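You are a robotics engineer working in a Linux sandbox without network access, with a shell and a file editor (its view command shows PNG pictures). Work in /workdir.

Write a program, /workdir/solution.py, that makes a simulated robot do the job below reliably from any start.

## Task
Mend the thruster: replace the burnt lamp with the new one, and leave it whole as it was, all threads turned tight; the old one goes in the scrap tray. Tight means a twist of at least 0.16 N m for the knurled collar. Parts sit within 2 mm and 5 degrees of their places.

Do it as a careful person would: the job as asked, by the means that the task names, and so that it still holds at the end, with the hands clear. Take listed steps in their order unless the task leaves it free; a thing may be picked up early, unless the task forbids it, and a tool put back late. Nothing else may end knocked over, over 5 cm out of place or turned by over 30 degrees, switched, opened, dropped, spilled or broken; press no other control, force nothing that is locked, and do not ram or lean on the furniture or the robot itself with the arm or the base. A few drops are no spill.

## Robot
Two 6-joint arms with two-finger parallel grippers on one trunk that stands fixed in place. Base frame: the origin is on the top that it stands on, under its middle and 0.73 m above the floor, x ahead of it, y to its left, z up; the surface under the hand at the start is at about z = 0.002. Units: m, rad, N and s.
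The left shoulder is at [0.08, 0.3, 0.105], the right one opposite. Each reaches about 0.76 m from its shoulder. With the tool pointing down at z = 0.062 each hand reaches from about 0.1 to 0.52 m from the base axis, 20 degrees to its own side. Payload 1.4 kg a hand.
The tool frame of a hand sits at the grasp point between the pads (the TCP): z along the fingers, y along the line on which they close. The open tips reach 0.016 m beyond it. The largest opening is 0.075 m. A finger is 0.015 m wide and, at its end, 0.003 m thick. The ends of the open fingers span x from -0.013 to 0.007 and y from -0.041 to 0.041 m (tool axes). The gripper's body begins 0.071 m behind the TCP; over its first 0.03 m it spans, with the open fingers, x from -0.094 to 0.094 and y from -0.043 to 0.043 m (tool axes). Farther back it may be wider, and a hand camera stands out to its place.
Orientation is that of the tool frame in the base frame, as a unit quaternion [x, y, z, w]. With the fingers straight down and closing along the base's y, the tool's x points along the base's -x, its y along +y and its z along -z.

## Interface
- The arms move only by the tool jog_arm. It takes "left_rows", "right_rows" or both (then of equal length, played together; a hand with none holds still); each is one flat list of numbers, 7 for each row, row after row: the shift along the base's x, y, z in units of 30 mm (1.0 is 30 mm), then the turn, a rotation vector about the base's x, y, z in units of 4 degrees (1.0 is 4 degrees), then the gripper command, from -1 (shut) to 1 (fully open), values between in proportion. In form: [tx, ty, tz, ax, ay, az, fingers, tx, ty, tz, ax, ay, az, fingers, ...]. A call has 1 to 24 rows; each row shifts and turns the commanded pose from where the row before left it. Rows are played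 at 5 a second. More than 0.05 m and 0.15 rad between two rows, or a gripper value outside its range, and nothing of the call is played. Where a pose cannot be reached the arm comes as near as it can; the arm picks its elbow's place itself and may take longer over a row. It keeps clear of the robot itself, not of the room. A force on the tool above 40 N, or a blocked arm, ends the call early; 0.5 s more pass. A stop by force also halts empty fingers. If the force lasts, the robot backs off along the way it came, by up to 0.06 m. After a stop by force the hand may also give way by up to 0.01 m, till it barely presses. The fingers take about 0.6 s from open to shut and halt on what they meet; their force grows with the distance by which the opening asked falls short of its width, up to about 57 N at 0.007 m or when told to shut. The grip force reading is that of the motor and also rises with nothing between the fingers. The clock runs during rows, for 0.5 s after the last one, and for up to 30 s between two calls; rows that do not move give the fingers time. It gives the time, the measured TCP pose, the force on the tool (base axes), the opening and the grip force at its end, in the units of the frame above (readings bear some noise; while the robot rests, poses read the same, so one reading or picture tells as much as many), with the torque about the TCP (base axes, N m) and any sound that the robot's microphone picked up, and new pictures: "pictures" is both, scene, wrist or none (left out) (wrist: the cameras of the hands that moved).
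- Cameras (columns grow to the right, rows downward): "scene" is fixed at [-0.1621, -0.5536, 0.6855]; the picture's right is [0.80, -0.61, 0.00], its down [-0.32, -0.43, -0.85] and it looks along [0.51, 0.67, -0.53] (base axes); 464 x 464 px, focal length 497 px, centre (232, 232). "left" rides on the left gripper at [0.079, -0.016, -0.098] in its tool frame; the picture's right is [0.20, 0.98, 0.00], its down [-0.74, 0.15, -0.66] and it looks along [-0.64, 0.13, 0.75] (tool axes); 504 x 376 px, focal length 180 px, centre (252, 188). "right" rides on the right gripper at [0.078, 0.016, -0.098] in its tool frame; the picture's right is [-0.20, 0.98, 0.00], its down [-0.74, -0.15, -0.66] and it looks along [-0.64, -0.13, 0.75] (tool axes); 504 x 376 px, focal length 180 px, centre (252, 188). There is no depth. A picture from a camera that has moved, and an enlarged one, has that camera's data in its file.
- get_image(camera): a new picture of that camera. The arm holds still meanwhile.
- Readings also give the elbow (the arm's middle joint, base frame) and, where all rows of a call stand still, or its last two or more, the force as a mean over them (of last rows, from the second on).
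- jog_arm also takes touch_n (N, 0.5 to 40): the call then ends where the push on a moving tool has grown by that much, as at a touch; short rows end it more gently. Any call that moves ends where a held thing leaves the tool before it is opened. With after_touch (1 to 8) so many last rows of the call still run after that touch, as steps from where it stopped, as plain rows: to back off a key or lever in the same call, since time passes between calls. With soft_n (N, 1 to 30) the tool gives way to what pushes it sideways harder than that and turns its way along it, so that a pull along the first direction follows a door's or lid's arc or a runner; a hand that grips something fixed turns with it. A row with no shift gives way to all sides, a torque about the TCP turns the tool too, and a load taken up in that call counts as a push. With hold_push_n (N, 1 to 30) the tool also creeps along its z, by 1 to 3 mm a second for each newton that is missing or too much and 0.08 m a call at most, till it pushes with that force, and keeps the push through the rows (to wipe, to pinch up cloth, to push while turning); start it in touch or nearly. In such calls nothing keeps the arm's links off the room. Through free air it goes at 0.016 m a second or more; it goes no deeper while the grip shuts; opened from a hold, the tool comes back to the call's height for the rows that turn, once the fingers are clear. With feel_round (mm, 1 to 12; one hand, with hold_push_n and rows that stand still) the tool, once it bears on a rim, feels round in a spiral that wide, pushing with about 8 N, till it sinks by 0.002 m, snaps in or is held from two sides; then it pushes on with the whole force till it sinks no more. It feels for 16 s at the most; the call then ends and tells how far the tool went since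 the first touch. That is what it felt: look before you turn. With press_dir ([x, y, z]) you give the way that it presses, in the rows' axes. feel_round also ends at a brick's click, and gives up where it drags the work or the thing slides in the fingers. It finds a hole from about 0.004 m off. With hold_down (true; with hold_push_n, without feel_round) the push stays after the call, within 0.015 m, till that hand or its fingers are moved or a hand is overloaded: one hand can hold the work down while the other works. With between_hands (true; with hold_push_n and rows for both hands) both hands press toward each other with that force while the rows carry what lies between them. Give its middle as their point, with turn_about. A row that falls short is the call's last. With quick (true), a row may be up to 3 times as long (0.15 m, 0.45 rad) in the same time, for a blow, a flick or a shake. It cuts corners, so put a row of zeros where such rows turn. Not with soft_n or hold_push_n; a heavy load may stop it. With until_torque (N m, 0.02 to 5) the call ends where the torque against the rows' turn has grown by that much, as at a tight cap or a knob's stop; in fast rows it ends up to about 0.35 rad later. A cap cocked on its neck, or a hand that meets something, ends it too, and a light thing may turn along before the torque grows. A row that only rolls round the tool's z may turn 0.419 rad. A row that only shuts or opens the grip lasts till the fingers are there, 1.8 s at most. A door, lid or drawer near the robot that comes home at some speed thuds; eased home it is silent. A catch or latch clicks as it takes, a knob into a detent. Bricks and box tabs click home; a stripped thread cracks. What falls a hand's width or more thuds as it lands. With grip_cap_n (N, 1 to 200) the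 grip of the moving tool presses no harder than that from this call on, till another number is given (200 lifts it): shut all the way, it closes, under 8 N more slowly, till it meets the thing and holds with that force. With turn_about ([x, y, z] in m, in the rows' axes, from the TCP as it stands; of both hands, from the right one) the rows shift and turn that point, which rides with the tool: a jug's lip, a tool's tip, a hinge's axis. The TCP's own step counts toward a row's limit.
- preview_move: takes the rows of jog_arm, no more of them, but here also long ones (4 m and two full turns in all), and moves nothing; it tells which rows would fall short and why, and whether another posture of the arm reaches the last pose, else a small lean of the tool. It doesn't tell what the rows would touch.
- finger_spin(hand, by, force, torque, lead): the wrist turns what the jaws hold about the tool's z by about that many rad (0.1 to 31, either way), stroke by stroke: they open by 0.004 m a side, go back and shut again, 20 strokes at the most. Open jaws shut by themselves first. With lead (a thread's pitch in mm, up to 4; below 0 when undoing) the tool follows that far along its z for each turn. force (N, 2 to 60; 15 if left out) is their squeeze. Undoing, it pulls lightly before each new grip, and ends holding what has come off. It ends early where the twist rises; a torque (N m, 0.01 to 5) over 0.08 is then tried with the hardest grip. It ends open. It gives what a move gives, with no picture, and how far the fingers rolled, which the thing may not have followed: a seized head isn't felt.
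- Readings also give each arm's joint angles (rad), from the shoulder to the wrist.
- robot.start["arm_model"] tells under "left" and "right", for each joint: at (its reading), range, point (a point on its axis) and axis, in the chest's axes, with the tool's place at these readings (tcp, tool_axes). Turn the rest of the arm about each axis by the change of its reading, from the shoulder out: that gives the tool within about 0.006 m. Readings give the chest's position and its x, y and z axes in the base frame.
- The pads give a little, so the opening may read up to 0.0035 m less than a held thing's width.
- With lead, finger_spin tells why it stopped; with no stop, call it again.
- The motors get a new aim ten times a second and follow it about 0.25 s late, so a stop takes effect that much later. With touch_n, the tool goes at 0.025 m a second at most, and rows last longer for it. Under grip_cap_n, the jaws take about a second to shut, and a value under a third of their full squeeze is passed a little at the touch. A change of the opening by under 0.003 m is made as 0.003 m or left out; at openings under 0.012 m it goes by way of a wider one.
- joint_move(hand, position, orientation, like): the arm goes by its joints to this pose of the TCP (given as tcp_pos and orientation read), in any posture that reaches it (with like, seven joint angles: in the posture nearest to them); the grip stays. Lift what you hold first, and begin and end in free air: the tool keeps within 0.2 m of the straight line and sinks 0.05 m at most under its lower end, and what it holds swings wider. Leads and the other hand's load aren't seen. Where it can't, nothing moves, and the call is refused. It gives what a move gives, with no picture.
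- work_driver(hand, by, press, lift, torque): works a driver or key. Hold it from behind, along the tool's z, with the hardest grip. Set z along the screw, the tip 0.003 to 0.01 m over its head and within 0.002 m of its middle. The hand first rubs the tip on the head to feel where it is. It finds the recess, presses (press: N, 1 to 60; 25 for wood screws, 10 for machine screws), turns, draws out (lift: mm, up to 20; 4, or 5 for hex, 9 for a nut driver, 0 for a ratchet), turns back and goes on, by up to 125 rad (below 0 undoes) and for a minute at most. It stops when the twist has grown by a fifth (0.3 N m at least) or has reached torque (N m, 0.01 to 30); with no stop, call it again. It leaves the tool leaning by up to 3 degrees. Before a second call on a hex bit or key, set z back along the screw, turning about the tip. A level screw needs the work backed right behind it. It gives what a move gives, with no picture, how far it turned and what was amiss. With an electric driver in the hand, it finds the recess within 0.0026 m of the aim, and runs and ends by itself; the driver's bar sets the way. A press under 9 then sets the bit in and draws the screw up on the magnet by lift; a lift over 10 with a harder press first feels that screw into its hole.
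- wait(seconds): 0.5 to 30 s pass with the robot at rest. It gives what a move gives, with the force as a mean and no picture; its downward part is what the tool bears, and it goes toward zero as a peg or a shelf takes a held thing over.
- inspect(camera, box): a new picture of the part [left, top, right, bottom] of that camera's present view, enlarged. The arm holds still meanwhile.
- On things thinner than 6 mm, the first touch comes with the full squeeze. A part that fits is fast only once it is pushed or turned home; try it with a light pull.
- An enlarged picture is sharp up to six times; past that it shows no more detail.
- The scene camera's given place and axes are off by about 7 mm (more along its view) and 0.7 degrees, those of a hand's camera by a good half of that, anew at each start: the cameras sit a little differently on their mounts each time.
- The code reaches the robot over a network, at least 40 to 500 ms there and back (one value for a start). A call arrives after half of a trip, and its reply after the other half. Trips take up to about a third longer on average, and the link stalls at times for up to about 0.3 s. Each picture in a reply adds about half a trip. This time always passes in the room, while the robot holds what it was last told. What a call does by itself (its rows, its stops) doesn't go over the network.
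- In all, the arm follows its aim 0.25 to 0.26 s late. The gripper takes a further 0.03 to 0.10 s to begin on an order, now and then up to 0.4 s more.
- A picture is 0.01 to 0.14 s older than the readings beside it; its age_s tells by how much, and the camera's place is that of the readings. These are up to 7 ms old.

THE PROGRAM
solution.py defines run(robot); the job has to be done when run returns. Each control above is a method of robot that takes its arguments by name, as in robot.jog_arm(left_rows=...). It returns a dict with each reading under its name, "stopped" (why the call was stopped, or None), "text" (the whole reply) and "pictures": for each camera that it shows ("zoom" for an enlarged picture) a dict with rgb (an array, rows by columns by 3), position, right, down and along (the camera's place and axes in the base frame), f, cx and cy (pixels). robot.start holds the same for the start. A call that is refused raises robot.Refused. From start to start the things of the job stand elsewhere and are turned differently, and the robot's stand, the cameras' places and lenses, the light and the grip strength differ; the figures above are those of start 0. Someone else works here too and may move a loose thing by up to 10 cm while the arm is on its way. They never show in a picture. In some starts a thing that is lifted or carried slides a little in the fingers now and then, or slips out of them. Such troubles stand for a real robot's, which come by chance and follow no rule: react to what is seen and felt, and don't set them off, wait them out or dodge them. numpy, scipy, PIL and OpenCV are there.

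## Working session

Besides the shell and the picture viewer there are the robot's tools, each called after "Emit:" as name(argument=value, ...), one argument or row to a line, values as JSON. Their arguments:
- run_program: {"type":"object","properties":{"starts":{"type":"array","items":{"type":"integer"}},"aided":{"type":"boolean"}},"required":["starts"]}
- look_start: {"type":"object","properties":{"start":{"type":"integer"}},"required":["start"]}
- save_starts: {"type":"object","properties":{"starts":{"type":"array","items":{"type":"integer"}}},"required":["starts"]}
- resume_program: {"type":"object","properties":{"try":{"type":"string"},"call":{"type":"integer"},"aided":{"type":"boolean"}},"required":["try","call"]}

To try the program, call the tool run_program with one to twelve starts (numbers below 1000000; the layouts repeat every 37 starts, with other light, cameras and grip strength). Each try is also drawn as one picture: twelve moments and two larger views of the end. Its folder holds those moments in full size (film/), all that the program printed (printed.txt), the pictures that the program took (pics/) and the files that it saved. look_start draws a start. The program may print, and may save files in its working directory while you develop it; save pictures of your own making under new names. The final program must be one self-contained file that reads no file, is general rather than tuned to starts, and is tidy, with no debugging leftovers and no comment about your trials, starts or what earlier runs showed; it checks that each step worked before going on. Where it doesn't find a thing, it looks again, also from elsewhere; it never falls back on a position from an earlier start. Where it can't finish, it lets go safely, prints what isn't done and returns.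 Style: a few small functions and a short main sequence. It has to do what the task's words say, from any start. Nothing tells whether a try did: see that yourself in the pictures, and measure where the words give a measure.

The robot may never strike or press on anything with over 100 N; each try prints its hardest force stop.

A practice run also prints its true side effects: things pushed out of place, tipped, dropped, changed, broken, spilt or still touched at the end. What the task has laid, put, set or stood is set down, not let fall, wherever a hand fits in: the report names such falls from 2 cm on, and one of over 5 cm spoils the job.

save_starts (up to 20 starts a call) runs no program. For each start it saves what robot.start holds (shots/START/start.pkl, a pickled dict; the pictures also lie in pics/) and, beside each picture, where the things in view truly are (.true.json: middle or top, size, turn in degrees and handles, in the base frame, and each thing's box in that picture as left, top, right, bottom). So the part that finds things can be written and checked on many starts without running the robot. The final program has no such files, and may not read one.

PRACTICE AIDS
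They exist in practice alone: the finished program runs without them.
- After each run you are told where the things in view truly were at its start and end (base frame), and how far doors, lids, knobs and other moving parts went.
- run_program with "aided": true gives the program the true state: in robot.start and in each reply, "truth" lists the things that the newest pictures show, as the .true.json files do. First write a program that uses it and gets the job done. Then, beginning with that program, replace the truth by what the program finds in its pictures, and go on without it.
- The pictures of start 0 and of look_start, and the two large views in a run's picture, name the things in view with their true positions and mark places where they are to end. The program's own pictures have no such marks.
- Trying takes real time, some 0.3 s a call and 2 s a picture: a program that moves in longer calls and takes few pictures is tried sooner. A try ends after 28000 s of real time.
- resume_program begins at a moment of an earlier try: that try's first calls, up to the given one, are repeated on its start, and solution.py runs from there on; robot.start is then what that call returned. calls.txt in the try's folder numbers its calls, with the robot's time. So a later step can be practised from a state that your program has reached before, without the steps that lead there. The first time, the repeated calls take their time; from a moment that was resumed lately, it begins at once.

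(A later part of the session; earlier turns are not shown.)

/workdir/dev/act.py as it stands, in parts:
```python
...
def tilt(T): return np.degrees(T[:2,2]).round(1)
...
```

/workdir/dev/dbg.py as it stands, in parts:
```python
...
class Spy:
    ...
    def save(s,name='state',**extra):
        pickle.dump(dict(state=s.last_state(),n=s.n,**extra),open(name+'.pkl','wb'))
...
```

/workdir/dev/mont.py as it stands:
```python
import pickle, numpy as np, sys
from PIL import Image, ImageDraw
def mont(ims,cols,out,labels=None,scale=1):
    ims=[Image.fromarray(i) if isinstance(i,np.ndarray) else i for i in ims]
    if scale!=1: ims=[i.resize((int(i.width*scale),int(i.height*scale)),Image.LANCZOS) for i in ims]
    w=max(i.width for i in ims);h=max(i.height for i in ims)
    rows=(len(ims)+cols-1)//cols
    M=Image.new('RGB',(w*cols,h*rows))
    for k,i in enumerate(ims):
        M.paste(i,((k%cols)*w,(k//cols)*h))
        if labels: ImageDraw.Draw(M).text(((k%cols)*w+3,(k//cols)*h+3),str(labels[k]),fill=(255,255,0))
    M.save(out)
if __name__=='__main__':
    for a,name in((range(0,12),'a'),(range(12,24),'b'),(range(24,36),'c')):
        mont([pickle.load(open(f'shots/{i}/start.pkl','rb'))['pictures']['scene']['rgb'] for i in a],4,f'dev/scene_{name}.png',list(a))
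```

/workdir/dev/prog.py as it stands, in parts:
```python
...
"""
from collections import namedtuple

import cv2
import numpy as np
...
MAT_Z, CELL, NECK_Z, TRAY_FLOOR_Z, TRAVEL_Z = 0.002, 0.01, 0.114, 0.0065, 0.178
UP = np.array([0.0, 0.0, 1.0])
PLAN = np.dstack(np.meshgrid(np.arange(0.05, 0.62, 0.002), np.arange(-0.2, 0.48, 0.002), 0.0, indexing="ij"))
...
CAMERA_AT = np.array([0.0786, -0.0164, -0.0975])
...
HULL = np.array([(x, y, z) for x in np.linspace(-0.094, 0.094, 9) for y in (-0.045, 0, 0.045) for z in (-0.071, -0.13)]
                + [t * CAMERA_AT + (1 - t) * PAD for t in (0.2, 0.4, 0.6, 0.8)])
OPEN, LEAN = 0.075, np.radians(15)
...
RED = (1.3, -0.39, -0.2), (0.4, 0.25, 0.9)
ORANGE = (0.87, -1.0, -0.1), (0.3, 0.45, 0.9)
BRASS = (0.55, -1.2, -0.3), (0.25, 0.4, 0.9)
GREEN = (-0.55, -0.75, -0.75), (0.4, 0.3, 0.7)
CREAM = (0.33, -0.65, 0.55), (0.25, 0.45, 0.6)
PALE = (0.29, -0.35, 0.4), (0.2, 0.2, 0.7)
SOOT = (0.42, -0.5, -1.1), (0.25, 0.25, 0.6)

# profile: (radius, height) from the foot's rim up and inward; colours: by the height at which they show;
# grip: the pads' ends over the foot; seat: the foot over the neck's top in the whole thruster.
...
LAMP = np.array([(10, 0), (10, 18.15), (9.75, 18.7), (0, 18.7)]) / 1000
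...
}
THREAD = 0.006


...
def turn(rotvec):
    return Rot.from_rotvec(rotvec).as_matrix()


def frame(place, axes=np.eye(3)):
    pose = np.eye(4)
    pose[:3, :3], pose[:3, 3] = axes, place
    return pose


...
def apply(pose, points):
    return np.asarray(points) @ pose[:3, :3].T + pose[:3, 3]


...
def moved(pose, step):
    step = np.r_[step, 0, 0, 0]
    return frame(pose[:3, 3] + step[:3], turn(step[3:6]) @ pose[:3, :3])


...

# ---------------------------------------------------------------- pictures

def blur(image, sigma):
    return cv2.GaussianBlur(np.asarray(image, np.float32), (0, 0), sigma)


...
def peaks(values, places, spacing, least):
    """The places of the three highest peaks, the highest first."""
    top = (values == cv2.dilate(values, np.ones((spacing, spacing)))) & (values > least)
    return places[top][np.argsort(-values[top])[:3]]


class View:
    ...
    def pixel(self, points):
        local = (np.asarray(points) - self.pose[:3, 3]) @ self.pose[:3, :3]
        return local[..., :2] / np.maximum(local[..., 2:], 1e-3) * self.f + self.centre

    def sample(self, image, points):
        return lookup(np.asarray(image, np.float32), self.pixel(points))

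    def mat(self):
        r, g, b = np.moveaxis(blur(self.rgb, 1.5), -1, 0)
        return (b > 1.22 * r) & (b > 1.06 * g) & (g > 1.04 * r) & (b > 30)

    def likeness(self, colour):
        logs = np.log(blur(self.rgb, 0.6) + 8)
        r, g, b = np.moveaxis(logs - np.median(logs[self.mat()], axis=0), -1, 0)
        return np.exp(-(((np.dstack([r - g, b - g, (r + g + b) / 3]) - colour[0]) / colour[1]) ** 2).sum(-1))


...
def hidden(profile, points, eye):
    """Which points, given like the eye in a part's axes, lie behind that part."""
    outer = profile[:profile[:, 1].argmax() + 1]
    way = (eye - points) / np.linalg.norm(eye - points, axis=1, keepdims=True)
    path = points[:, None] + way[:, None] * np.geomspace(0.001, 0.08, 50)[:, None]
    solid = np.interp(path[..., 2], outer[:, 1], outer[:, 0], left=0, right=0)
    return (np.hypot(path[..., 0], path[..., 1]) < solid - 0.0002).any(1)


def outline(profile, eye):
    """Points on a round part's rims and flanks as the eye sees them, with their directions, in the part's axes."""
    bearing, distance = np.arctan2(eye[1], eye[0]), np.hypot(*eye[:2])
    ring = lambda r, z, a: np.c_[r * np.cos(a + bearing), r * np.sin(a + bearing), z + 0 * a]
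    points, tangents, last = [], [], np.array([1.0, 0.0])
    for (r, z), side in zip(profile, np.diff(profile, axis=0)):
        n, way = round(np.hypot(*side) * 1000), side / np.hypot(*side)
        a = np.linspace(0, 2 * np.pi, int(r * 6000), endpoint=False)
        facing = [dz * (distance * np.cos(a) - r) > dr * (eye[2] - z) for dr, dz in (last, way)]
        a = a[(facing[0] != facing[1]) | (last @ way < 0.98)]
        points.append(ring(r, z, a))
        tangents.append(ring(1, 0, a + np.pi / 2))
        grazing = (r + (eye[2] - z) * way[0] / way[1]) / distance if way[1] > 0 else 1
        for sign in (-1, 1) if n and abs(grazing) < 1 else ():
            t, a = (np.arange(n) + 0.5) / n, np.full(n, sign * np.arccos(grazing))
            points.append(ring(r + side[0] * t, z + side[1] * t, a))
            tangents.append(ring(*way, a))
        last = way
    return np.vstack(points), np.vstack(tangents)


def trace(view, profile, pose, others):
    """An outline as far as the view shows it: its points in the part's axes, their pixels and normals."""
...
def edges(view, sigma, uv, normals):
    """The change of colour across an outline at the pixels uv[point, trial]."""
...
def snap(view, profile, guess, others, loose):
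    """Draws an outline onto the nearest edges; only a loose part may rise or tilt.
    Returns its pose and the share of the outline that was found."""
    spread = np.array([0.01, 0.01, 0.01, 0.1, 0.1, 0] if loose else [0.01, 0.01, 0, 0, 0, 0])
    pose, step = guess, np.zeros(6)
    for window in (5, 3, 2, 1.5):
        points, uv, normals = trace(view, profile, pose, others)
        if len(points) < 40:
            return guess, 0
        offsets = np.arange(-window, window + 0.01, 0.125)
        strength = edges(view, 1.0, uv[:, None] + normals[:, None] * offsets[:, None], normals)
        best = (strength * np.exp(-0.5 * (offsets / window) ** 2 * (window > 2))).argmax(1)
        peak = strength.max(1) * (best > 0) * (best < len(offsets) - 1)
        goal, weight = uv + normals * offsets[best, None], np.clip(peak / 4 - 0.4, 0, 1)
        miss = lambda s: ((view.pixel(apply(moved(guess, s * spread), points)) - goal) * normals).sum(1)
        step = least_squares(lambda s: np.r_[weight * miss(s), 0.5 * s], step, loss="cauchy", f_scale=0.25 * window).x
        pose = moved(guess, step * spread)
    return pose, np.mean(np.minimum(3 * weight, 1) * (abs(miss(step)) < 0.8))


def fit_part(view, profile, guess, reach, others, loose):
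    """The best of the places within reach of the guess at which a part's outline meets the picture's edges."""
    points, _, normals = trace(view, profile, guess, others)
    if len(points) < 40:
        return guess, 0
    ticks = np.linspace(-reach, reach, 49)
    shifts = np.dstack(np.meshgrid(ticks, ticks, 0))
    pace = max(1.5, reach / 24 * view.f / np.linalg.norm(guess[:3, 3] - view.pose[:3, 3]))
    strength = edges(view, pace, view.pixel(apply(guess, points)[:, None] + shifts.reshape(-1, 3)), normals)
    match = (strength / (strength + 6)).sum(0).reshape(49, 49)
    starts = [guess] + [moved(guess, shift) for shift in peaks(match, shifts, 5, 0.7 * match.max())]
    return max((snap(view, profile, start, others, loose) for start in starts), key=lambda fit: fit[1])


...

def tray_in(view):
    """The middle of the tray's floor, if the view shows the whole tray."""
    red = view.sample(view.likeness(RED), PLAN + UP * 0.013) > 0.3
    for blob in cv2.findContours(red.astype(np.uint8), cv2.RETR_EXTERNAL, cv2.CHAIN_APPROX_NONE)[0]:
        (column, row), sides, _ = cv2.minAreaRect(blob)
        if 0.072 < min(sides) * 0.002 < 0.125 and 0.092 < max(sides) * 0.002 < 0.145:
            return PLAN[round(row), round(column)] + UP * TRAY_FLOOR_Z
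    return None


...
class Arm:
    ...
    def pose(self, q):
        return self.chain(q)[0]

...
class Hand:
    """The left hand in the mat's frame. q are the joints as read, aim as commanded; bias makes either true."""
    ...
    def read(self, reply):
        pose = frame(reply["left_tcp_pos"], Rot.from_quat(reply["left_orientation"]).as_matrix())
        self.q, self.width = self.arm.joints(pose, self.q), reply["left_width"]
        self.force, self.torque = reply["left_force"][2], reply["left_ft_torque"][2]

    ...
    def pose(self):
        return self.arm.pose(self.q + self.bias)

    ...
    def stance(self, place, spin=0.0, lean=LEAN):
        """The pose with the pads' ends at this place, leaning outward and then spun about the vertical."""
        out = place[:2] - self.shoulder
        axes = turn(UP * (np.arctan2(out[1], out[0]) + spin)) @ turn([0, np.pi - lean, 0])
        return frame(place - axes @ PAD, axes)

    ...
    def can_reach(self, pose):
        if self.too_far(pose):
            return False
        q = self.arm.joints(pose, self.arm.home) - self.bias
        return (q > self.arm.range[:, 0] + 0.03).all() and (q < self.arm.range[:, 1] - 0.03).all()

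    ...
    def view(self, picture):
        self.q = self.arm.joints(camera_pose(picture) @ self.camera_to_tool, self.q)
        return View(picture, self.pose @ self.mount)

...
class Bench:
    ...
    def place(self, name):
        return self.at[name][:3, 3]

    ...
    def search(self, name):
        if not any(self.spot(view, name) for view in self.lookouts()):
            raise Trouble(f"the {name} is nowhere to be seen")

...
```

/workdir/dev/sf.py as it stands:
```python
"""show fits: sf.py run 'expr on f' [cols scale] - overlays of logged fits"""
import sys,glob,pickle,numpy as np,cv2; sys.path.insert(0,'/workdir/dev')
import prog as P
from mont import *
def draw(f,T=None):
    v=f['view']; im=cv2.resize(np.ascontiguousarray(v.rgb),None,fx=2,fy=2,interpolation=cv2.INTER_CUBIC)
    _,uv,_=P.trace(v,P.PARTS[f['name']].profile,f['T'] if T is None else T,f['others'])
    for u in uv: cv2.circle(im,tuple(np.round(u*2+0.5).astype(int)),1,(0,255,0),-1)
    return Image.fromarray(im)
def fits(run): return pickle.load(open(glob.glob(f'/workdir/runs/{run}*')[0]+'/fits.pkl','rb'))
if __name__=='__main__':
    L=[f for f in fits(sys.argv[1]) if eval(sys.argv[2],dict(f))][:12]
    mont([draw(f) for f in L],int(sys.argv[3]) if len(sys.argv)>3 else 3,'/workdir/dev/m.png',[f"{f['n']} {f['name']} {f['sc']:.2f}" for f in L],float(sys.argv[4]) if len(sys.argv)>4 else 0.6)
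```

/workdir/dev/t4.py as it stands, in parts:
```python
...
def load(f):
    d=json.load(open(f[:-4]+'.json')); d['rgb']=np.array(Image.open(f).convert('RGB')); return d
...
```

```bash
cd /workdir; f(){ awk -v a=$2 -v b=$3 '{n=substr($1,2,length($1)-2)+0; if(n>=a&&n<=b)print}' runs/$1/trace.txt | cut -c1-${4:-200}; }; echo == 5; f 027_start5 215 262; grep -n "new lamp" runs/027_start5/trace.txt | head -14 | cut -c1-150; echo == 14; sed -n '/STEP 6/,/shut_on/p' runs/027_start14/trace.txt | cut -c1-150; grep "let_go cage" runs/027_start14/trace.txt;  echo == 15; sed -n '/STEP 6/,/shut_on/p' runs/027_start15/trace.txt | cut -c1-150; grep "let_go cage" runs/027_start15/trace.txt
```

```text
== 5
[215]    settle 8 [0.1 0.3 5.8] (0.0,0.2,1.9|1) (-0.9,0.0,1.4|1) (-0.7,-0.5,1.5|-0) (1.1,-0.4,0.7|0) (0.6,1.0,-1.3|0) (-0.3,-0.7,-1.2|-1) (0.1,0.5,-1.0|-0) (-0.3,0.8,-0.7|0) [-0.1 -0.1 -0.2]
[216]   shut_on cage w0.0293 T0.01 vane cage[0.408, 0.136, 0.125]y-118t1
[225]    steer 9 left -0.7 (-0.5,0.4,-31.0|-1) (-0.4,0.1,-24.9|-1) (-0.2,-0.1,-20.1|-1) (-0.1,-0.4,-15.0|-1) (0.6,0.3,-9.6|1) (-0.8,-0.7,-6.3|-1) (-0.1,0.0,-2.2|-1) (0.1,-0.1,-0.9|-1) (0.6,0.2,0.7|-1)
[226]    fit cage [398.4 133.5 149.6] d[ 0.   0.  -0.1] tilt[0.3 0.6] sc0.56 hold[ 1.5  0.5 21.5][-15.3   0.3]
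[226]    spin 0 at [430. 330.   2.] room 74.3
[231]   !! jog_arm: stopped in row 4 (left hand): the held thing left the tool; the commanded pose is now the measured one stopped in row 4 (left hand): the held thing left the tool; the commanded pos
[236]    fit cage [430.3 331.1   2. ] d[-1.7 -0.9  0. ]  sc0.95 
[236]    spin 0 at [430.3 331.1   2. ] room 73.9
[241]    fit cage [430.2 331.    2. ] d[-0.1 -0.  -0. ] tilt[0.1 0.1] sc0.98 
[244]    fit cage [430.4 330.9   2. ] d[ 0.2 -0.1  0. ] tilt[0.1 0.1] sc0.89 
[247]    fit cage [430.4 331.    1.9] d[ 0.   0.  -0.1] tilt[0.2 0. ] sc0.80 
[255]    settle 8 [-0.4  1.9  3.4] (-1.5,1.0,-0.1|0) (-1.0,-0.1,-0.4|-0) (-0.6,-0.1,-0.6|0) (0.9,0.5,0.0|-0) (1.3,-1.1,0.0|0) (0.4,-0.5,-0.9|-1) (-1.2,1.3,0.4|0) (-0.8,-0.6,0.2|-0) [-0.2 -0.3  0.1]
[256]   shut_on cage w0.0289 T-0.01 vane cage[0.44, 0.334, 0.013]y-99t0
[258]    fit cage [427.9 330.4  34.4] d[0.7 0.4 0.7] tilt[1.4 0.2] sc0.63 hold[ 2.7  0.5 20.4][-16.    0.1]
[258]    spin 0 at [430. 330.   2.] room 74.3
1:[0] STEP 0 find the thruster, the new lamp and the scrap tray real 0s thruster body[0.407, 0.135, 0.058]y-120t0
6:[8]    fit new lamp [264.5 264.9   2. ] d[6.5 0.9 0. ]  sc0.70 
104:[322] STEP 5 put the new lamp in real 322s thruster body[0.407, 0.135, 0.058]y-120t0
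106:[328]    fit new lamp [268.6 269.9   0.6] d[ 4.1  5.1 -1.4] tilt[ 2.7 -1.7] sc0.19 
107:[328]    fit new lamp [272.4 267.8  -4.2] d[ 7.9  2.9 -3.2] tilt[-0.2 -2. ] sc0.20 
108:[328]    fit new lamp [253.1 270.2   0.5] d[-11.4   5.3  -4.5] tilt[-2.  -0.8] sc0.16 
109:[328]    fit new lamp [273.4 267.3  -5.7] d[ 8.9  2.4 -1.7] tilt[-0.6 -2.8] sc0.21 
110:[328]    fit new lamp [256.4 254.8  -9.3] d[ -8.  -10.   -2.3] tilt[ 0.2 -1.3] sc0.21 
111:[332]    fit new lamp [248.7 336.    2. ] d[6.7 4.  0. ]  sc0.67 
113:[337]    fit new lamp [249.  335.7   2.1] d[ 0.3 -0.4  0.1] tilt[-0.  -0.3] sc0.68 
114:[340]    fit new lamp [249.2 335.5   2.2] d[ 0.2 -0.2  0.1] tilt[-0.  -0.3] sc0.69 
115:[343]    fit new lamp [249.  335.3   2.2] d[-0.1 -0.2 -0. ] tilt[-0.  -0.1] sc0.69 
116:[346]   shut_on new lamp w0.0187 T0.0 lamp[0.259, 0.339, 0.012]y-126t0 burnt lamp[0.237, 0.074, 0.016]y-144t0
117:[348]    fit new lamp [247.9 335.9  34.7] d[ 0.8  0.7 -0.4] tilt[ 0.7 -0. ] sc0.56 hold[ 2.5  0.7 26.6][-15.4  -0. ]
== 14
[341] STEP 6 put the cage back real 360s thruster body[0.332, 0.11, 0.058]y-82t0
[341]    spin 0 at [260.1  10.4   2. ] room 39.8
[346]    look True [ 2.8  6.2 -1.2] [ 0.6  0.1 -0.2] bias [-0.4  3.2 -2.7  3.8  2.3 -3.3]
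[347]    fit cage [257.8   4.3   0.1] d[-2.3 -6.1 -1.9] tilt[3.2 3.2] sc0.15 
[347]    fit cage [257.6   3.9   0.2] d[-2.5 -6.5  1.2] tilt[ 5.  -0.5] sc0.17 
[347]    fit cage [258.1  -5.7  -0. ] d[ -2.  -16.1  -5. ] tilt[-0.2 -0.4] sc0.16 
[347]    fit cage [259.3   2.   -2.9] d[-0.8 -8.4  1.1] tilt[6.2 3. ] sc0.16 
[347]    fit cage [266.4   4.1 -13.5] d[ 6.3 -6.3 -6.5] tilt[-2.4  2.1] sc0.16 
[352]    look True [ -0.6 -11.9  -4.2] [-0.7 -0.8  0. ] bias [ 2.5  2.1 -1.   2.1  2.3 -0.3]
[353]    fit cage [311.3  47.2   2. ] d[ -0.7 -12.8   0. ]  sc0.20 
[354]    fit cage [363.6 158.    2. ] d[7.6 6.  0. ]  sc0.21 
[355]    fit cage [350.4   5.8   2. ] d[-1.6  1.8  0. ]  sc0.84 
[355]    spin 45 at [350.4   5.8   2. ] room 26.3
[359]    look True [13.1 10.7  5. ] [ 0.8  0.4 -0.2] bias [ 0.3  3.2 -3.8  4.3  2.3 -2.6]
[360]    fit cage [350.4   6.1   1.9] d[-0.   0.3 -0.1] tilt[ 0.1 -0. ] sc0.98 
[363]    fit cage [350.2   5.9   2.1] d[-0.2 -0.2  0.2] tilt[0.2 0.1] sc0.87 
[366]    fit cage [350.    5.7   2.3] d[-0.2 -0.2  0.2] tilt[ 0.3 -0.1] sc0.85 
[371]    settle 5 [2.2 0.9 4.7] (1.2,1.1,1.1|1) (0.9,-1.0,-0.1|-0) (-1.9,-0.3,-1.5|2) (-1.1,0.3,-1.2|-0) (-0.5,-0.0,-0.4|-1) [-0.2  0.3  0.2]
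[372]   shut_on cage w0.0294 T-0.01 vane cage[0.35, 0.009, 0.014]y-92t0
[241]   let_go cage w0.0421 T-0.01 vane cage[0.26, 0.013, 0.013]y-97t0
[400]   let_go cage w0.0424 T-0.03 vane cage[0.332, 0.111, 0.125]y-126t0
== 15
[367] STEP 6 put the cage back real 365s thruster body[0.338, 0.075, 0.058]y-83t0
[367]    spin 0 at [469.8 141.5   2. ] room 34.3
[372]    look True [-2.9 -3.5  4.6] [-0.2  0.  -0.3] bias [ 1.1  2.6 -3.7  3.3 -0.7 -2. ]
[373]    fit cage [454.8 145.1   2. ] d[-15.1   3.6   0. ] tilt[3.  1.9] sc0.28 
[373]    fit cage [467.9 144.9  -3.3] d[-1.9  3.4 -2.3] tilt[2.3 2.1] sc0.29 
[373]    fit cage [465.5 145.    1.2] d[-4.4  3.6 -3.8] tilt[0.6 2.1] sc0.29 
[373]    fit cage [471.2 144.7  -7.3] d[ 1.4  3.2 -3.3] tilt[0.5 2.2] sc0.29 
[373]    fit cage [482.9 144.7  -9.3] d[13.   3.2 -2.3] tilt[1.1 2.1] sc0.27 
[378]    look True [-2.9 -9.1 -8.6] [-0.4 -0.2 -0.1] bias [ 3.5  1.1 -0.5  1.2 -0.4  0.4]
[379]    fit cage [314.2   9.9   2. ] d[-1.8 -4.1  0. ]  sc0.14 
[380]    fit cage [407.9  93.6   2. ] d[-4.1  1.6  0. ]  sc0.84 
[380]    spin -30 at [407.9  93.6   2. ] room 2.1
[384]    look True [15.7 14.7  3.4] [ 0.5 -0.1  0.1] bias [ 0.7  2.7 -3.7  3.3 -0.6 -2.3]
[385]    fit cage [407.9  93.6   2.2] d[-0.1  0.   0.2] tilt[ 0.1 -0.1] sc0.96 
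[388]    fit cage [408.1  93.4   2. ] d[ 0.2 -0.1 -0.1] tilt[ 0.  -0.1] sc0.84 
[391]    fit cage [408.   93.3   1.9] d[-0.1 -0.2 -0.1] tilt[ 0.  -0.2] sc0.76 
[399]    settle 8 [1.2 1.1 5.5] (0.8,1.4,1.6|-0) (1.3,-0.3,-0.5|0) (0.9,-0.8,-0.7|0) (1.1,-0.3,-0.8|-0) (1.0,-0.4,-0.6|1) (0.7,-1.0,-0.7|1) (1.1,-0.1,
[400]   shut_on cage w0.0295 T-0.02 vane cage[0.405, 0.105, 0.013]y-82t0
[242]   let_go cage w0.0423 T0.04 vane cage[0.47, 0.154, 0.013]y-78t0
[428]   let_go cage w0.0428 T0.01 vane cage[0.338, 0.075, 0.125]y-62t0
```

```bash
cd /workdir; f(){ awk -v a=$2 -v b=$3 '{n=substr($1,2,length($1)-2)+0; if(n>=a&&n<=b)print}' runs/$1/trace.txt | cut -c1-${4:-200}; }; f 027_start9 318 480 170| grep -v "steer . left -"; f 027_start9 590 631 330; python3 dev/sf.py 027_start9 '(n in (330,331,332,355,356,357,600,601,602,603)) or (n==632 and sc>0.26)' 3 0.6
```

```text
[322]    settle 8 [-0.7  0.1  3.9] (1.6,-0.4,-0.1|1) (-0.0,0.0,-1.1|1) (0.1,-0.2,-1.1|-1) (-0.4,-0.4,-1.0|-0) (0.3,0.4,-1.0|0) (-0.3,0.5,-0.8|-0) (-0.7,-0.2,-0.6|0) (-0.5
[323]   shut_on new lamp w0.0189 T0.04 lamp[0.213, 0.022, 0.012]y139t0
[325]    fit new lamp [215.   19.   35.7] d[-0.2  0.3  0.9] tilt[-0.4 -0. ] sc0.54 hold[ 2.3  0.6 27.7][-14.7  -0.4]
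[329]    look True [-3.  -6.5 -1.1] [-0.6 -0.2 -0.3] bias [-0.4  2.1 -0.9  1.5  0.5  0.1]
[330]    fit new lamp [241.4 148.5 132.6] d[ 0.6 -0.4 -0.9] tilt[ 0.7 -0.2] sc0.61 hold[ 1.8  0.7 28.6][-15.2  -0.1]
[331]    fit neck [244.5 152.9 114. ] d[ 0.3 -0.2  0. ]  sc0.65 
[346]    steer 14 left 9.5 (0.5,0.2,21.2|0) (0.2,-1.0,18.3|-1) (-0.2,-0.4,15.5|1) (0.5,0.3,12.4|-0) (-0.2,-0.2,9.9|4) (-0.1,-0.1,9.9|0) (-0.2,0.0,9.8|4) (-0.0,0.2,9.8|4) 
[355]    fit new lamp [244.  153.7 135.9] d[ 0.1 -0.  -0.1] tilt[ 0.3 -0.1] sc0.55 hold[ 1.7  0.7 28.7][-15.4  -0.1]
[356]    fit neck [244.5 152.9 114. ] d[0.1 0.  0. ]  sc0.69 
[371]    steer 13 left 9.7 (-0.2,0.1,24.2|0) (-0.2,0.0,21.3|-1) (1.0,0.1,19.3|-0) (0.4,0.3,15.1|0) (0.1,0.3,12.0|1) (-0.4,-0.1,10.1|1) (-0.7,-0.5,9.8|6) (-0.5,-0.2,10.0|2
[380]    fit new lamp [243.5 152.9 134.4] d[-0.2  0.1 -0. ] tilt[ 0.6 -0.2] sc0.58 hold[ 1.9  0.6 28.6][-15.7   0.1]
[381]    fit neck [244.4 153.  114. ] d[-0.1  0.1  0. ]  sc0.65 
[394]    steer 13 left 9.7 (0.2,-0.5,24.9|1) (0.3,0.5,21.4|1) (0.3,0.3,19.0|1) (-0.2,0.1,15.6|0) (0.5,-0.2,13.0|-0) (0.1,0.5,10.3|-1) (-0.0,0.3,10.1|3) (-0.2,0.1,10.2|3) 
[404]    fit new lamp [243.5 153.1 135.2] d[-0.1  0.  -0.1] tilt[ 0.3 -0.1] sc0.59 hold[ 1.9  0.6 28.5][-15.9   0.2]
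[405]    fit neck [244.5 152.9 114. ] d[ 0.  -0.1  0. ]  sc0.68 
[419]    steer 13 left 9.9 (0.4,-0.7,25.2|0) (0.0,-0.5,21.6|0) (-0.4,-0.5,18.0|0) (-0.1,0.1,15.0|1) (0.2,0.1,12.8|-0) (0.4,-0.1,10.2|2) (0.1,-0.3,10.1|4) (0.2,-0.0,10.1|3
[428]    fit new lamp [243.2 152.8 134.3] d[-0.1  0.   0. ] tilt[ 0.5 -0.2] sc0.59 hold[ 2.   0.6 28.5][-16.2   0.3]
[429]    fit neck [244.5 152.8 114. ] d[-0.  -0.1  0. ]  sc0.67 
[443]    steer 14 left 9.2 (0.6,0.6,22.3|1) (0.1,0.2,19.1|-1) (0.3,-0.3,16.3|0) (-0.7,0.1,12.9|0) (-0.6,-0.9,10.7|0) (-0.1,0.0,10.2|2) (-0.2,-0.2,10.1|6) (-0.2,-0.2,10.1|
[453]    fit new lamp [243.4 152.9 135.6] d[-0.2  0.1  0. ] tilt[ 0.5 -0.6] sc0.66 hold[ 2.2  0.5 28.4][-17.1   0.3]
[454]    fit neck [244.5 152.9 114. ] d[0.  0.1 0. ]  sc0.67 
[473]    steer 18 left 0.7 (0.1,-0.5,10.0|3) (0.3,-0.3,10.1|1) (0.9,-0.7,6.6|-0) (0.8,-0.5,3.9|0) (0.8,-0.5,1.8|-1) (1.3,0.0,1.4|1) (0.9,-0.3,1.3|4) (0.8,-0.2,1.3|2) (1.0
[474]   let_go new lamp w0.0318 T0.0 lamp[0.244, 0.156, 0.115]y147t0 burnt lamp[0.366, 0.203, 0.016]y-91t0
[477]    fit neck [244.4 152.9 114. ] d[-0.1 -0.1  0. ]  sc0.66 
[478]    fit new lamp [244.1 152.9 105.7] d[-0.4 -0.   0. ]  sc0.67 
[478] STEP 6 put the cage back real 429s thruster body[0.244, 0.156, 0.058]y-97t0
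[478]    spin 0 at [379.6 320.8   2. ] room 57.9
[590]    fit collar [289.3 290.6   2.2] d[ 0.   0.1 -0.1] tilt[ 0. -0.] sc0.85 
[592]   shut_on collar w0.054 T-0.03 thruster body[0.244, 0.156, 0.058]y-97t0 knurled collar[0.289, 0.295, 0.01]y-16t0
[594]    fit collar [288.  291.8  33.5] d[-0.4  1.1 -0.3] tilt[ 0.4 -0.1] sc0.80 hold[ 0.3  0.5 19.6][-14.8   0.1]
[598]    look True [ 4.7  7.3 -1.3] [ 1.  -0.2  0.3] bias [-0.5  2.1 -0.9  1.5  0.5  0.2]
[599]    fit collar [250.4 158.5 157.4] d[-0. -0.  0.] tilt[-0.4 -0.9] sc0.79 hold[ 0.3  0.5 19.5][-14.8   0.1]
[600]    fit neck [246.9 151.  114. ] d[ 2.5 -1.9  0. ]  sc0.46 
[620]    steer 18 left 9.6 (0.4,-0.3,24.2|0) (0.1,-0.0,20.7|1) (-0.1,0.4,17.6|0) (-0.0,0.4,15.9|1) (-0.1,0.5,15.1|2) (-0.6,0.2,11.0|2) (-0.4,0.7,9.9|4) (-0.5,0.5,9.8|4) (-0.5,0.5,9.8|4) (-0.5,0.5,9.8|3) (-0.7,0.2,9.7|3) (-0.7,0.2,9.6|3)
[629]    steer 9 left -1.3 (-0.4,0.5,-35.8|-1) (1.9,-1.4,-30.3|-1) (2.1,-1.1,-24.9|-0) (1.0,-0.8,-18.8|-1) (0.8,-1.2,-12.0|-1) (0.2,0.0,-6.4|-1) (-0.2,-0.1,-2.4|-2) (0.4,-0.2,-1.1|-1) (0.2,0.2,1.3|-1)
```

View /workdir/dev/m.png

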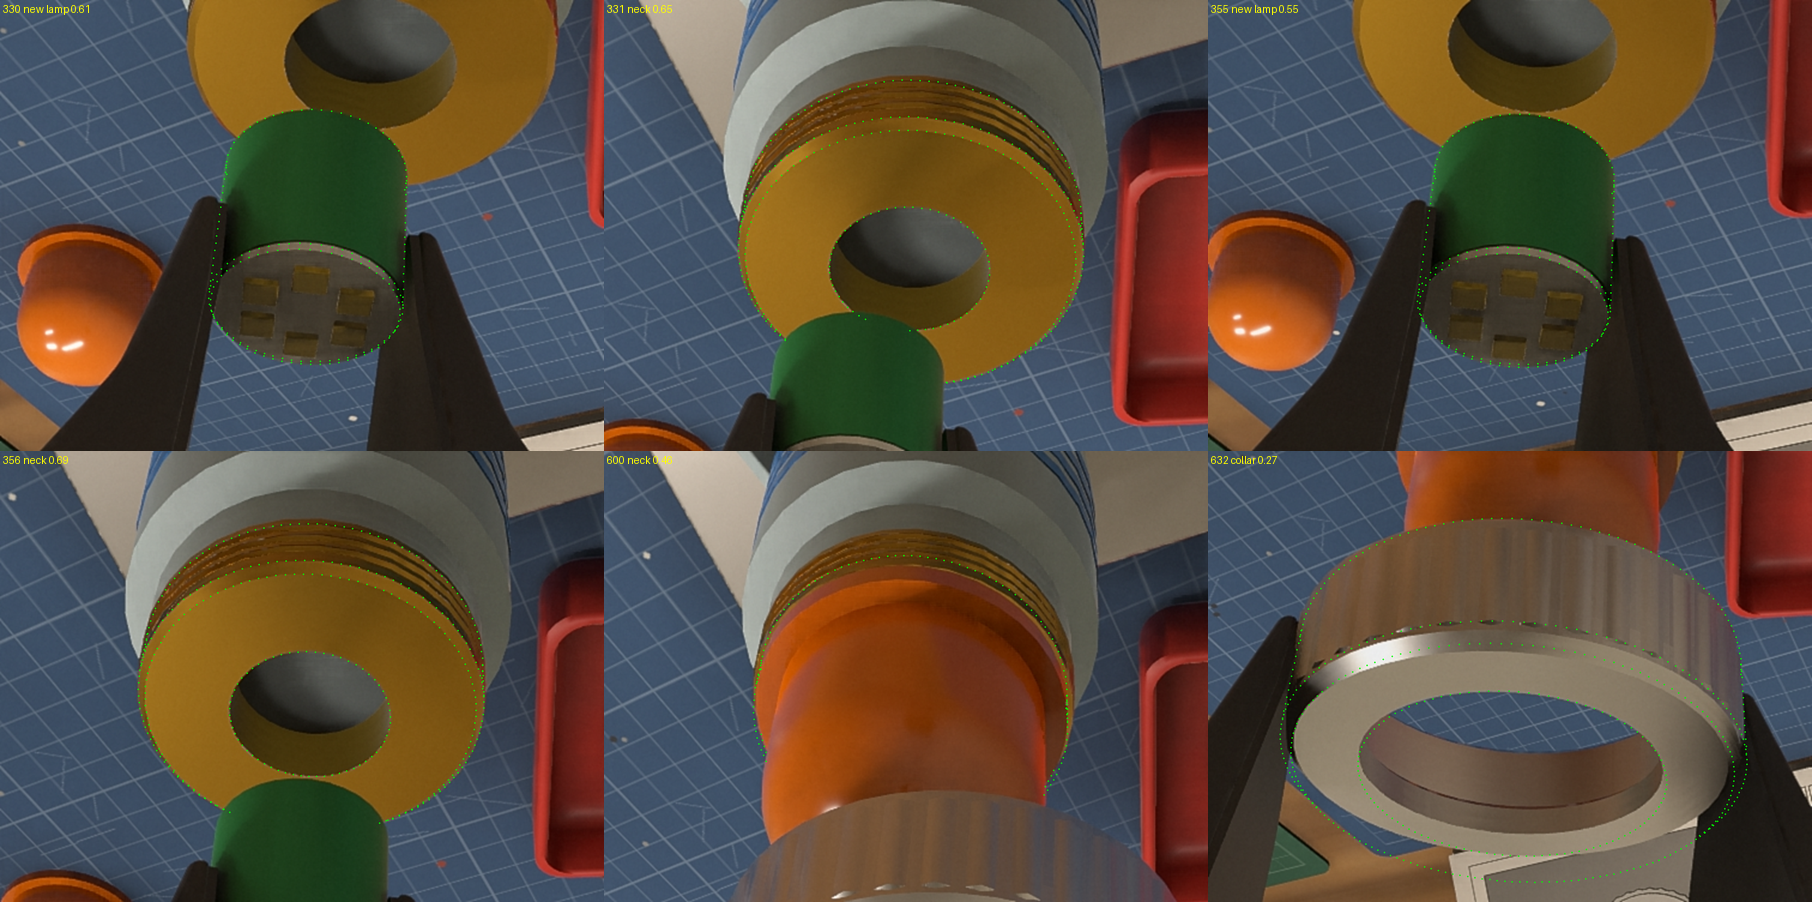

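```bash
cd /workdir; cat > dev/t20.py <<'E'
"""insertion statistics: final xy error in outward/left axes and contact heights"""
import sys,glob,re,numpy as np
for step in (5,6,7,8):
  print('step',step); F=[]
  for pre in sys.argv[1].split(','):
    for d in sorted(glob.glob(f'/workdir/runs/{pre}*')):
        t=open(d+'/trace.txt').read()
        m=re.search(rf'STEP {step}.*?(?=STEP|END)',t,re.S)
        if not m: continue
        t=m[0].split('shut_on')[1].split('let_go')[0] if 'shut_on' in m[0] else ''
        n=re.findall(r'fit neck \[(.*?)\]',t)
        if not n: continue
        p=np.array(n[-1].split(),float)[:2]-[80,300]; u=p/np.linalg.norm(p); R=np.array([u,[-u[1],u[0]]])
        row=[]
        for l in re.findall(r'steer \d+ left (\S+) (.*)',t):
            E=np.array([re.split('[,|]',x) for x in re.findall(r'\((.*?)\)',l[1])],float)
            if E[0,2]<0: continue
            e=R@E[-3:,:2].mean(0); rim=E[(E[:,2]>8.5)&(E[:,2]<11.5)&(E[:,3]>2.5)]
            row.append(f"{'ok' if float(l[0])<4 else 'X'}({e[0]:.1f},{e[1]:.1f},{E[-1,2]})"+(f"r{rim[:,2].mean():.1f}" if len(rim) else ''))
            if float(l[0])<4: F.append([*e,E[-1,2]])
        if step==5 or len(row)>1: print('  ',d[-10:],*row)
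  print('  mean',np.mean(F,0).round(2),'sd',np.std(F,0).round(2),len(F))
E
python3 dev/t20.py 024,025,026,027
```

```text
step 5
   024_start0 ok(0.0,-0.2,0.3)
   24_start24 ok(0.6,-0.1,0.5)
   025_start1 ok(-0.0,0.1,1.4)r9.6
   25_start17 ok(0.5,0.0,0.7)
   25_start20 X(0.5,-0.1,9.8)r10.0 ok(0.6,-0.2,0.8)r9.7
   26_start17 ok(0.2,0.1,0.8)r8.8
   26_start18 ok(0.8,0.2,1.9)
   26_start19 ok(0.8,0.1,3.5)
   26_start33 X(-0.0,0.4,10.3)r10.1 ok(0.3,-0.7,2.1)
   26_start36 ok(0.5,0.0,0.2)
   27_start10 X(0.0,-0.4,9.5)r9.7 ok(0.6,0.2,2.1)
   27_start11 ok(0.3,-0.1,2.4)
   27_start13 ok(0.2,0.2,0.6)
   27_start14 ok(1.3,-0.6,3.0)
   27_start15 X(-0.0,0.1,9.7)r9.9 ok(0.5,-0.6,0.7)
   027_start2 X(-0.1,0.6,10.0)r10.4 ok(1.0,-0.2,2.5)
   027_start3 ok(0.4,-0.2,2.2)r8.7
   027_start4 ok(-0.0,0.3,2.4)
   027_start5 X(-0.5,-0.2,9.4)r9.6 ok(0.5,0.0,1.9)
   027_start6 ok(-0.1,-0.4,3.1)r9.8
   027_start8 X(0.4,-0.4,10.1)r10.1 X(0.2,-0.3,9.5)r9.6 X(0.4,-0.3,4.1) ok(0.8,-0.0,3.4)
   027_start9 X(-0.1,-0.0,9.5)r9.7 X(-0.3,0.1,9.7)r9.7 X(-0.2,0.0,9.7)r10.0 X(0.1,0.0,9.9)r10.0 X(-0.0,-0.3,9.2)r9.8 ok(0.8,0.1,0.7)r10.0
  mean [ 0.48 -0.09  1.69] sd [0.34 0.27 1.04] 22
step 6
  mean [ 0.12 -0.06  1.21] sd [0.33 0.23 0.67] 22
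step 7
  mean [-0.04 -0.02  1.31] sd [0.23 0.21 0.47] 22
step 8
   27_start15 X(-0.4,-0.1,11.0)r11.2 ok(0.1,-0.2,3.2)
  mean [-0.11 -0.09  1.43] sd [0.58 0.21 0.61] 18
```

```bash
cd /workdir; python3 - <<'E'
from PIL import Image
import glob
fs=sorted(glob.glob('runs/027_start5/film/*.png')); print(fs[3],Image.open(fs[3]).size)
ims=[Image.open('start0/pics/000_scene.png').convert('RGB').resize((700,700)),Image.open(fs[4]).convert('RGB')]
ims[1]=ims[1].resize((int(ims[1].width*700/ims[1].height),700))
m=Image.new('RGB',(sum(i.width for i in ims),700)); m.paste(ims[0],(0,0)); m.paste(ims[1],(700,0)); m.save('dev/m.png')
E
cat > dev/t21.py <<'E'
import sys,pickle,numpy as np
sys.path.insert(0,'/workdir/dev')
import prog as P
d=pickle.load(open('/workdir/runs/027_start5/states.pkl','rb'))[3]
h=P.Hand.__new__(P.Hand); h.__dict__.update(d['hand']); h.bias=np.zeros(6)
print(h.arm.range.round(2).tolist())
for r in (0.15,0.22,0.3,0.38,0.45):
    print('r',r)
    for lean in (-60,-40,-30,-15,0,15,35):
        print(f'{lean:4d}',''.join('#' if h.can_reach(h.stance(np.array([0.08+r,0.3,0.01]),np.radians(s),np.radians(lean))) else '.' for s in range(-180,181,10)),
          ''.join('#' if h.can_reach(h.stance(np.array([0.08+r,0.3,0.06]),np.radians(s),np.radians(lean))) else '.' for s in range(-180,181,10)))
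E
python3 dev/t21.py
```

```text
runs/027_start5/film/03_103s.png (640, 400)
[[-2.58, 3.02], [-1.54, 2.06], [0.03, 3.05], [-1.54, 1.54], [0.03, 3.11], [-2.06, 2.06]]
r 0.15
 -60 ...##########...........##########... ..#########...............#########..
 -40 ..#################################.. ..############.........############..
 -30 ...###############################... ...###############################...
 -15 ....#############################.... ....#############################....
   0 ......#########################...... ......#########################......
  15 .......#######################....... .......#######################.......
  35 .........###################......... .........###################.........
r 0.22
 -60 ....#######...............#######.... ...#######.................#######...
 -40 ....###########.......###########.... ....#########...........#########....
 -30 ....#############################.... ....###########.......###########....
 -15 .....###########################..... .....###########################.....
   0 ......#########################...... ......#########################......
  15 .......#######################....... .......#######################.......
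  35 .........###################......... .........###################.........
r 0.3
 -60 .....#####.................#####..... .....#####.................#####.....
 -40 .....#######.............#######..... .....######...............######.....
 -30 .....#########.........#########..... .....#######.............#######.....
 -15 .....###########################..... .....#############.#############.....
   0 ......#########################...... ......#########################......
  15 .......#######################....... .......#######################.......
  35 ........#####################........ ........#####################........
r 0.38
 -60 ......###...................###...... ......###...................###......
 -40 .....######...............######..... .....#####.................#####.....
 -30 .....#######.............#######..... .....######...............######.....
 -15 ......########.........########...... ......######.............######......
   0 ......#########################...... ......#########################......
  15 .......#######################....... .......#######################.......
  35 ........#####################........ .........###################.........
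r 0.45
 -60 ......##.....................##...... ......##.....................##......
 -40 ......##.....................##...... ......#.......................#......
 -30 ......##.....................##...... ......#.......................#......
 -15 ..................................... .....................................
   0 ..................................... .....................................
  15 .............###########............. ...............#######...............
  35 ...........###############........... ............#############............
```

View /workdir/dev/m.png

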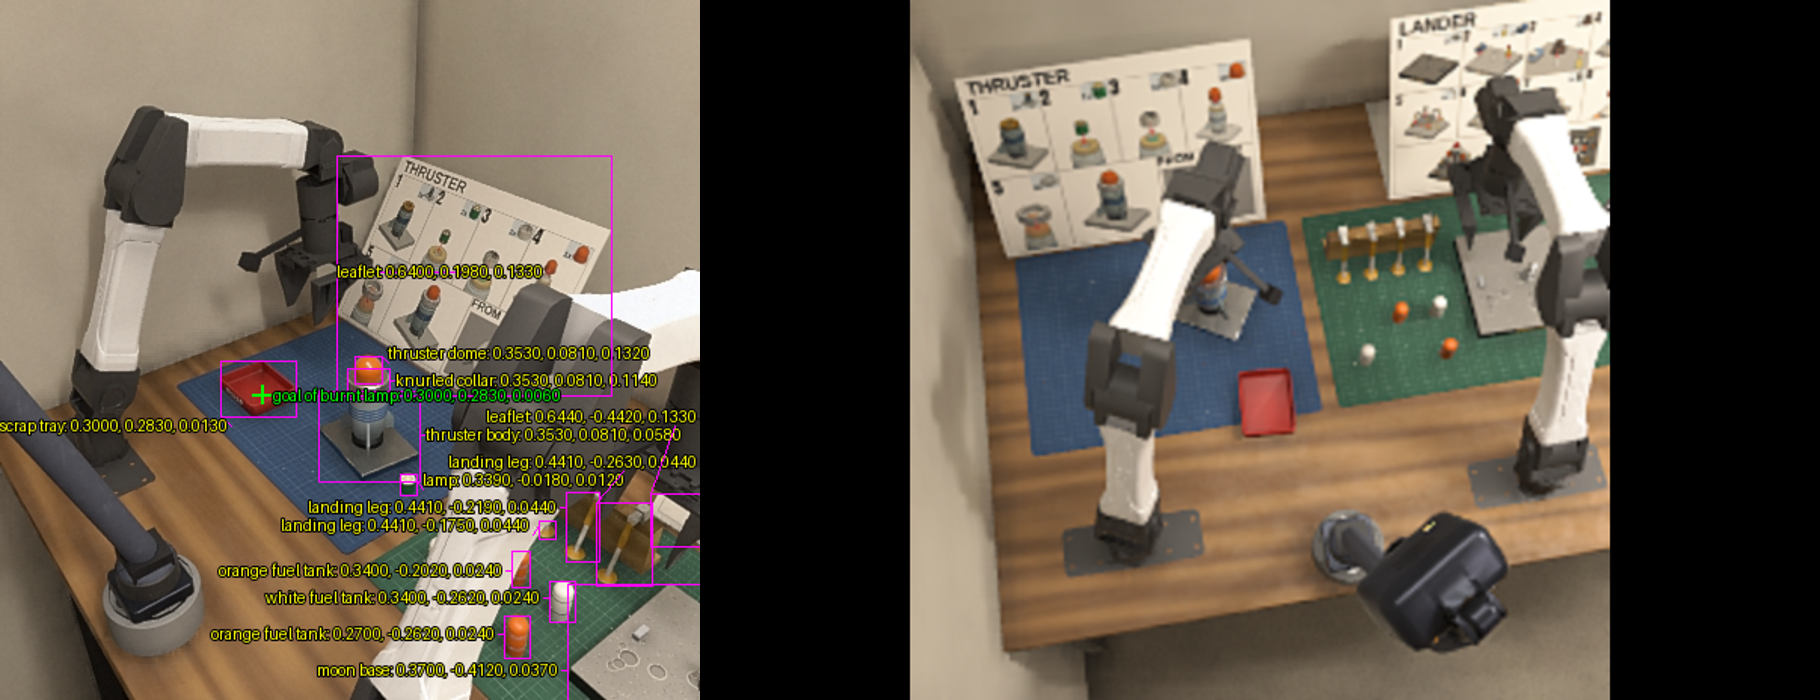

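```bash
cd /workdir; cp dev/prog.py dev/prog_027.py; python3 - <<'E'
s=open('dev/prog.py').read()
def rep(a,b,n=1):
    global s
    assert s.count(a)==n,(s.count(a),a)
    s=s.replace(a,b)
def between(a,b,new):
    global s
    i=s.index(a); j=s.index(b,i); s=s[:i]+new+s[j:]

rep('''                + [t * CAMERA_AT''','''                + [(x, y, -0.19) for x in (-0.045, 0.045) for y in (-0.045, 0.045)]
                + [t * CAMERA_AT''')
between('# profile: (radius, height)','LAMP = ','''# profile: (radius, height) round its section; colours: by the height at which they show; grip: the pads' ends over
# the foot; seat: the foot over the neck's top in the whole thruster; rests: the tilts at which it can lie toppled.
Part = namedtuple("Part", "profile height colours grip seat rests")
''')
between('LAMP = ','THREAD = ','''LAMP = np.array([(0, 0), (9.95, 0), (9.95, 18.05), (9.7, 18.6), (0, 18.6)]) / 1000
CAGE = np.array([(10.5, 5), (10.5, 0), (15.05, 0), (15.05, 13.95), (13, 13.95)]) / 1000
DOME = np.array([(16.5, 5), (16.5, 0), (21.05, 0), (21.05, 3), (18.05, 3)]
                + [(18.05 * np.cos(a), 18.3 + 16.8 * np.sin(a)) for a in np.radians(range(0, 91, 5))]) / 1000
COLLAR = np.array([(22.3, 5), (22.3, 0), (27.5, 0), (27.5, 13.9), (26, 15.5), (18.25, 15.5), (18.25, 13)]) / 1000
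HEAD = np.r_[COLLAR[:5], [(0.01805, 0.0155)], DOME[5:] + [0, 0.0075]]
NECK = np.array([(0, -8.1), (22, -8.1), (22, -1.1), (21, 0), (10.25, 0), (10.25, -5)]) / 1000
PARTS = {
    "neck": Part(NECK, 0, {-0.003: BRASS}, 0, 0, ()),
    "head": Part(HEAD, 0.043, {0.026: ORANGE}, 0, -0.0075, ()),
    "burnt lamp": Part(LAMP, 0.0186, {0.01: SOOT}, 0.0115, -0.0083, (90,)),
    "new lamp": Part(LAMP, 0.0186, {0.003: GREEN, 0.018: CREAM}, 0.0115, -0.0083, (90, 180)),
    "cage": Part(CAGE, 0.022, {0.01: PALE}, 0.005, 0, (90, 166)),
    "dome": Part(DOME, 0.035, {0.018: ORANGE}, 0.009, 0, (101,)),
    "collar": Part(COLLAR, 0.0155, {0.015: PALE}, 0.004, -0.0075, (90, 180)),
}
''')
rep('''# ---------------------------------------------------------------- pictures
''','''def tilt(pose):
    return np.arccos(np.clip(pose[2, 2], -1, 1))


def resting(part, place, axes=np.eye(3)):
    """The pose of a part that is turned like this and touches a level top, with its middle over this place."""
    drop = np.r_[part.profile, [(0, part.height)]] @ [np.hypot(*axes[:2, 2]), -axes[2, 2]]
    return frame(place + UP * drop.max() - axes[:, 2] * [1, 1, 0] * part.height / 2, axes)


def toppled(part, place):
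    """The ways in which a part may lie at this place."""
    return [resting(part, place, turn(UP * heading) @ turn([0, angle, 0])) for angle in np.radians(part.rests)
            for heading in np.linspace(0, 2 * np.pi, int(24 * np.sin(angle) + 1), endpoint=False)]


def jostled(pose, hinge):
    """Poses near this one: higher, lower and tipped about the hinge."""
    return [moved(pose, [0, 0, rise, *angle * hinge]) for rise in np.linspace(-0.009, 0.009, 7)
            for angle in np.radians([0, -10, 10, -20, 20])]


# ---------------------------------------------------------------- pictures
''')
rep('''    outer = profile[:profile[:, 1].argmax() + 1]''','''    outer = profile[profile[:, 0].argmax():profile[:, 1].argmax() + 1]''')
rep('''    points, tangents, last = [], [], np.array([1.0, 0.0])
    for (r, z), side in zip(profile, np.diff(profile, axis=0)):
        n, way = round(np.hypot(*side) * 1000), side / np.hypot(*side)
''','''    sides = np.diff(profile, axis=0)
    ways, points, tangents = sides / np.linalg.norm(sides, axis=1, keepdims=True), [], []
    for (r, z), side, last, way in zip(profile[1:], sides[1:], ways, ways[1:]):
        n = round(np.hypot(*side) * 1000)
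''')
rep('''            tangents.append(ring(*way, a))
        last = way
''','''            tangents.append(ring(*way, a))
''')
rep("[0.01, 0.01, 0.01, 0.1, 0.1, 0] if loose","[0.01, 0.01, 0.01, 0.1, 0.1, 0.1] if loose")
between('def fit_part(','def tray_in','''def rough_fits(view, profile, guess, reach, others):
    """The poses within reach of the guess at which an outline about meets the picture's edges, and how well."""
    points, _, normals = trace(view, profile, guess, others)
    if len(points) < 40:
        return []
    ticks = np.linspace(-reach, reach, 49)
    shifts = np.dstack(np.meshgrid(ticks, ticks, 0))
    pace = max(1.5, reach / 24 * view.f / np.linalg.norm(guess[:3, 3] - view.pose[:3, 3]))
    strength = edges(view, pace, view.pixel(apply(guess, points)[:, None] + shifts.reshape(-1, 3)), normals)
    match = (strength / (strength + 6)).mean(0).reshape(49, 49)
    return [(moved(guess, top[:3]), top[3]) for top in peaks(match, np.dstack([shifts, match]), 5, 0.7 * match.max())]


def fit_part(view, profile, guesses, reach, others, loose):
    """The pose near any of the guesses that suits the picture best, and the share of its outline that was found."""
    rough = sorted((fit for guess in guesses for fit in rough_fits(view, profile, guess, reach, others)), key=SHARE)
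    return max((snap(view, profile, start, others, loose) for start, _ in [(guesses[0], 0)] + rough[-8:]), key=SHARE)


def coloured_spots(view, part, z):
    """The places where patches of the part's colours and size suggest that it stands or lies at this height."""
    size = part.profile[:, 0].max() * 300
    flats = [view.sample(view.likeness(colour), PLAN + UP * (z + height)) for height, colour in part.colours.items()]
    patches = np.mean([blur(flat, size) - blur(flat, 3 * size) for flat in flats], 0)
    if z < NECK_Z / 2:
        patches *= blur(view.sample(view.mat() + view.likeness(RED), PLAN + UP * z), 15) ** 3
    return peaks(patches, PLAN + UP * z, 15, 0.005)


''')
rep("THREAD = 0.006","THREAD = 0.006\nSHARE = itemgetter(1)")
rep("from collections import namedtuple\n","from collections import namedtuple\nfrom operator import itemgetter\n")
open('dev/prog.py','w').write(s)
E
cat dev/rf.py dev/t16.py
```

```text
"""refit logged fits: rf.py run 'expr'"""
import sys,time; sys.path.insert(0,'/workdir/dev')
from sf import *
np.set_printoptions(precision=1,suppress=True)
for run in sys.argv[1].split(','):
  for f in fits(run):
    if not eval(sys.argv[2],dict(f)): continue
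    t=time.time(); T,sc=P.fit_part(f['view'],P.PARTS[f['name']].profile,f['guess'],f['reach'],f['others'],f['loose'])
    d=(T[:3,3]-f['T'][:3,3])*1e3
    if abs(sc-f['sc'])>0.03 or (sc>0.4 and np.abs(d).max()>0.2): print(f['n'],f['name'],f"{f['sc']:.2f}->{sc:.2f}",T[:3,3]*1e3,d,f'{time.time()-t:.2f}s')
"""spotting on logged survey looks"""
import sys; sys.path.insert(0,'/workdir/dev')
from sf import *
np.set_printoptions(precision=0,suppress=True,linewidth=200)
for pre in sys.argv[1].split(','):
  for d in sorted(glob.glob(f'/workdir/runs/{pre}*')):
    L=pickle.load(open(d+'/looks.pkl','rb')); n1=pickle.load(open(d+'/states.pkl','rb')).get(1,{'n':99})['n']
    for f in L:
        if f['n']>=n1: break
        t={x['name']:np.array(x['centre']) for x in f['truth'] if 'centre' in x}
        o=[]
        for name,z,tn in (('new lamp',0.002,'lamp'),('head',0.1065,'thruster body')):
            sp=P.coloured_spots(f['view'],P.PARTS[name],z); o.append(f"{name}{'' if tn in t else '(unseen)'} "+' '.join(str((s[:2]-t.get(tn,np.zeros(3))[:2])*1e3) for s in sp))
        print(d[-7:],f['n'],*o)
```

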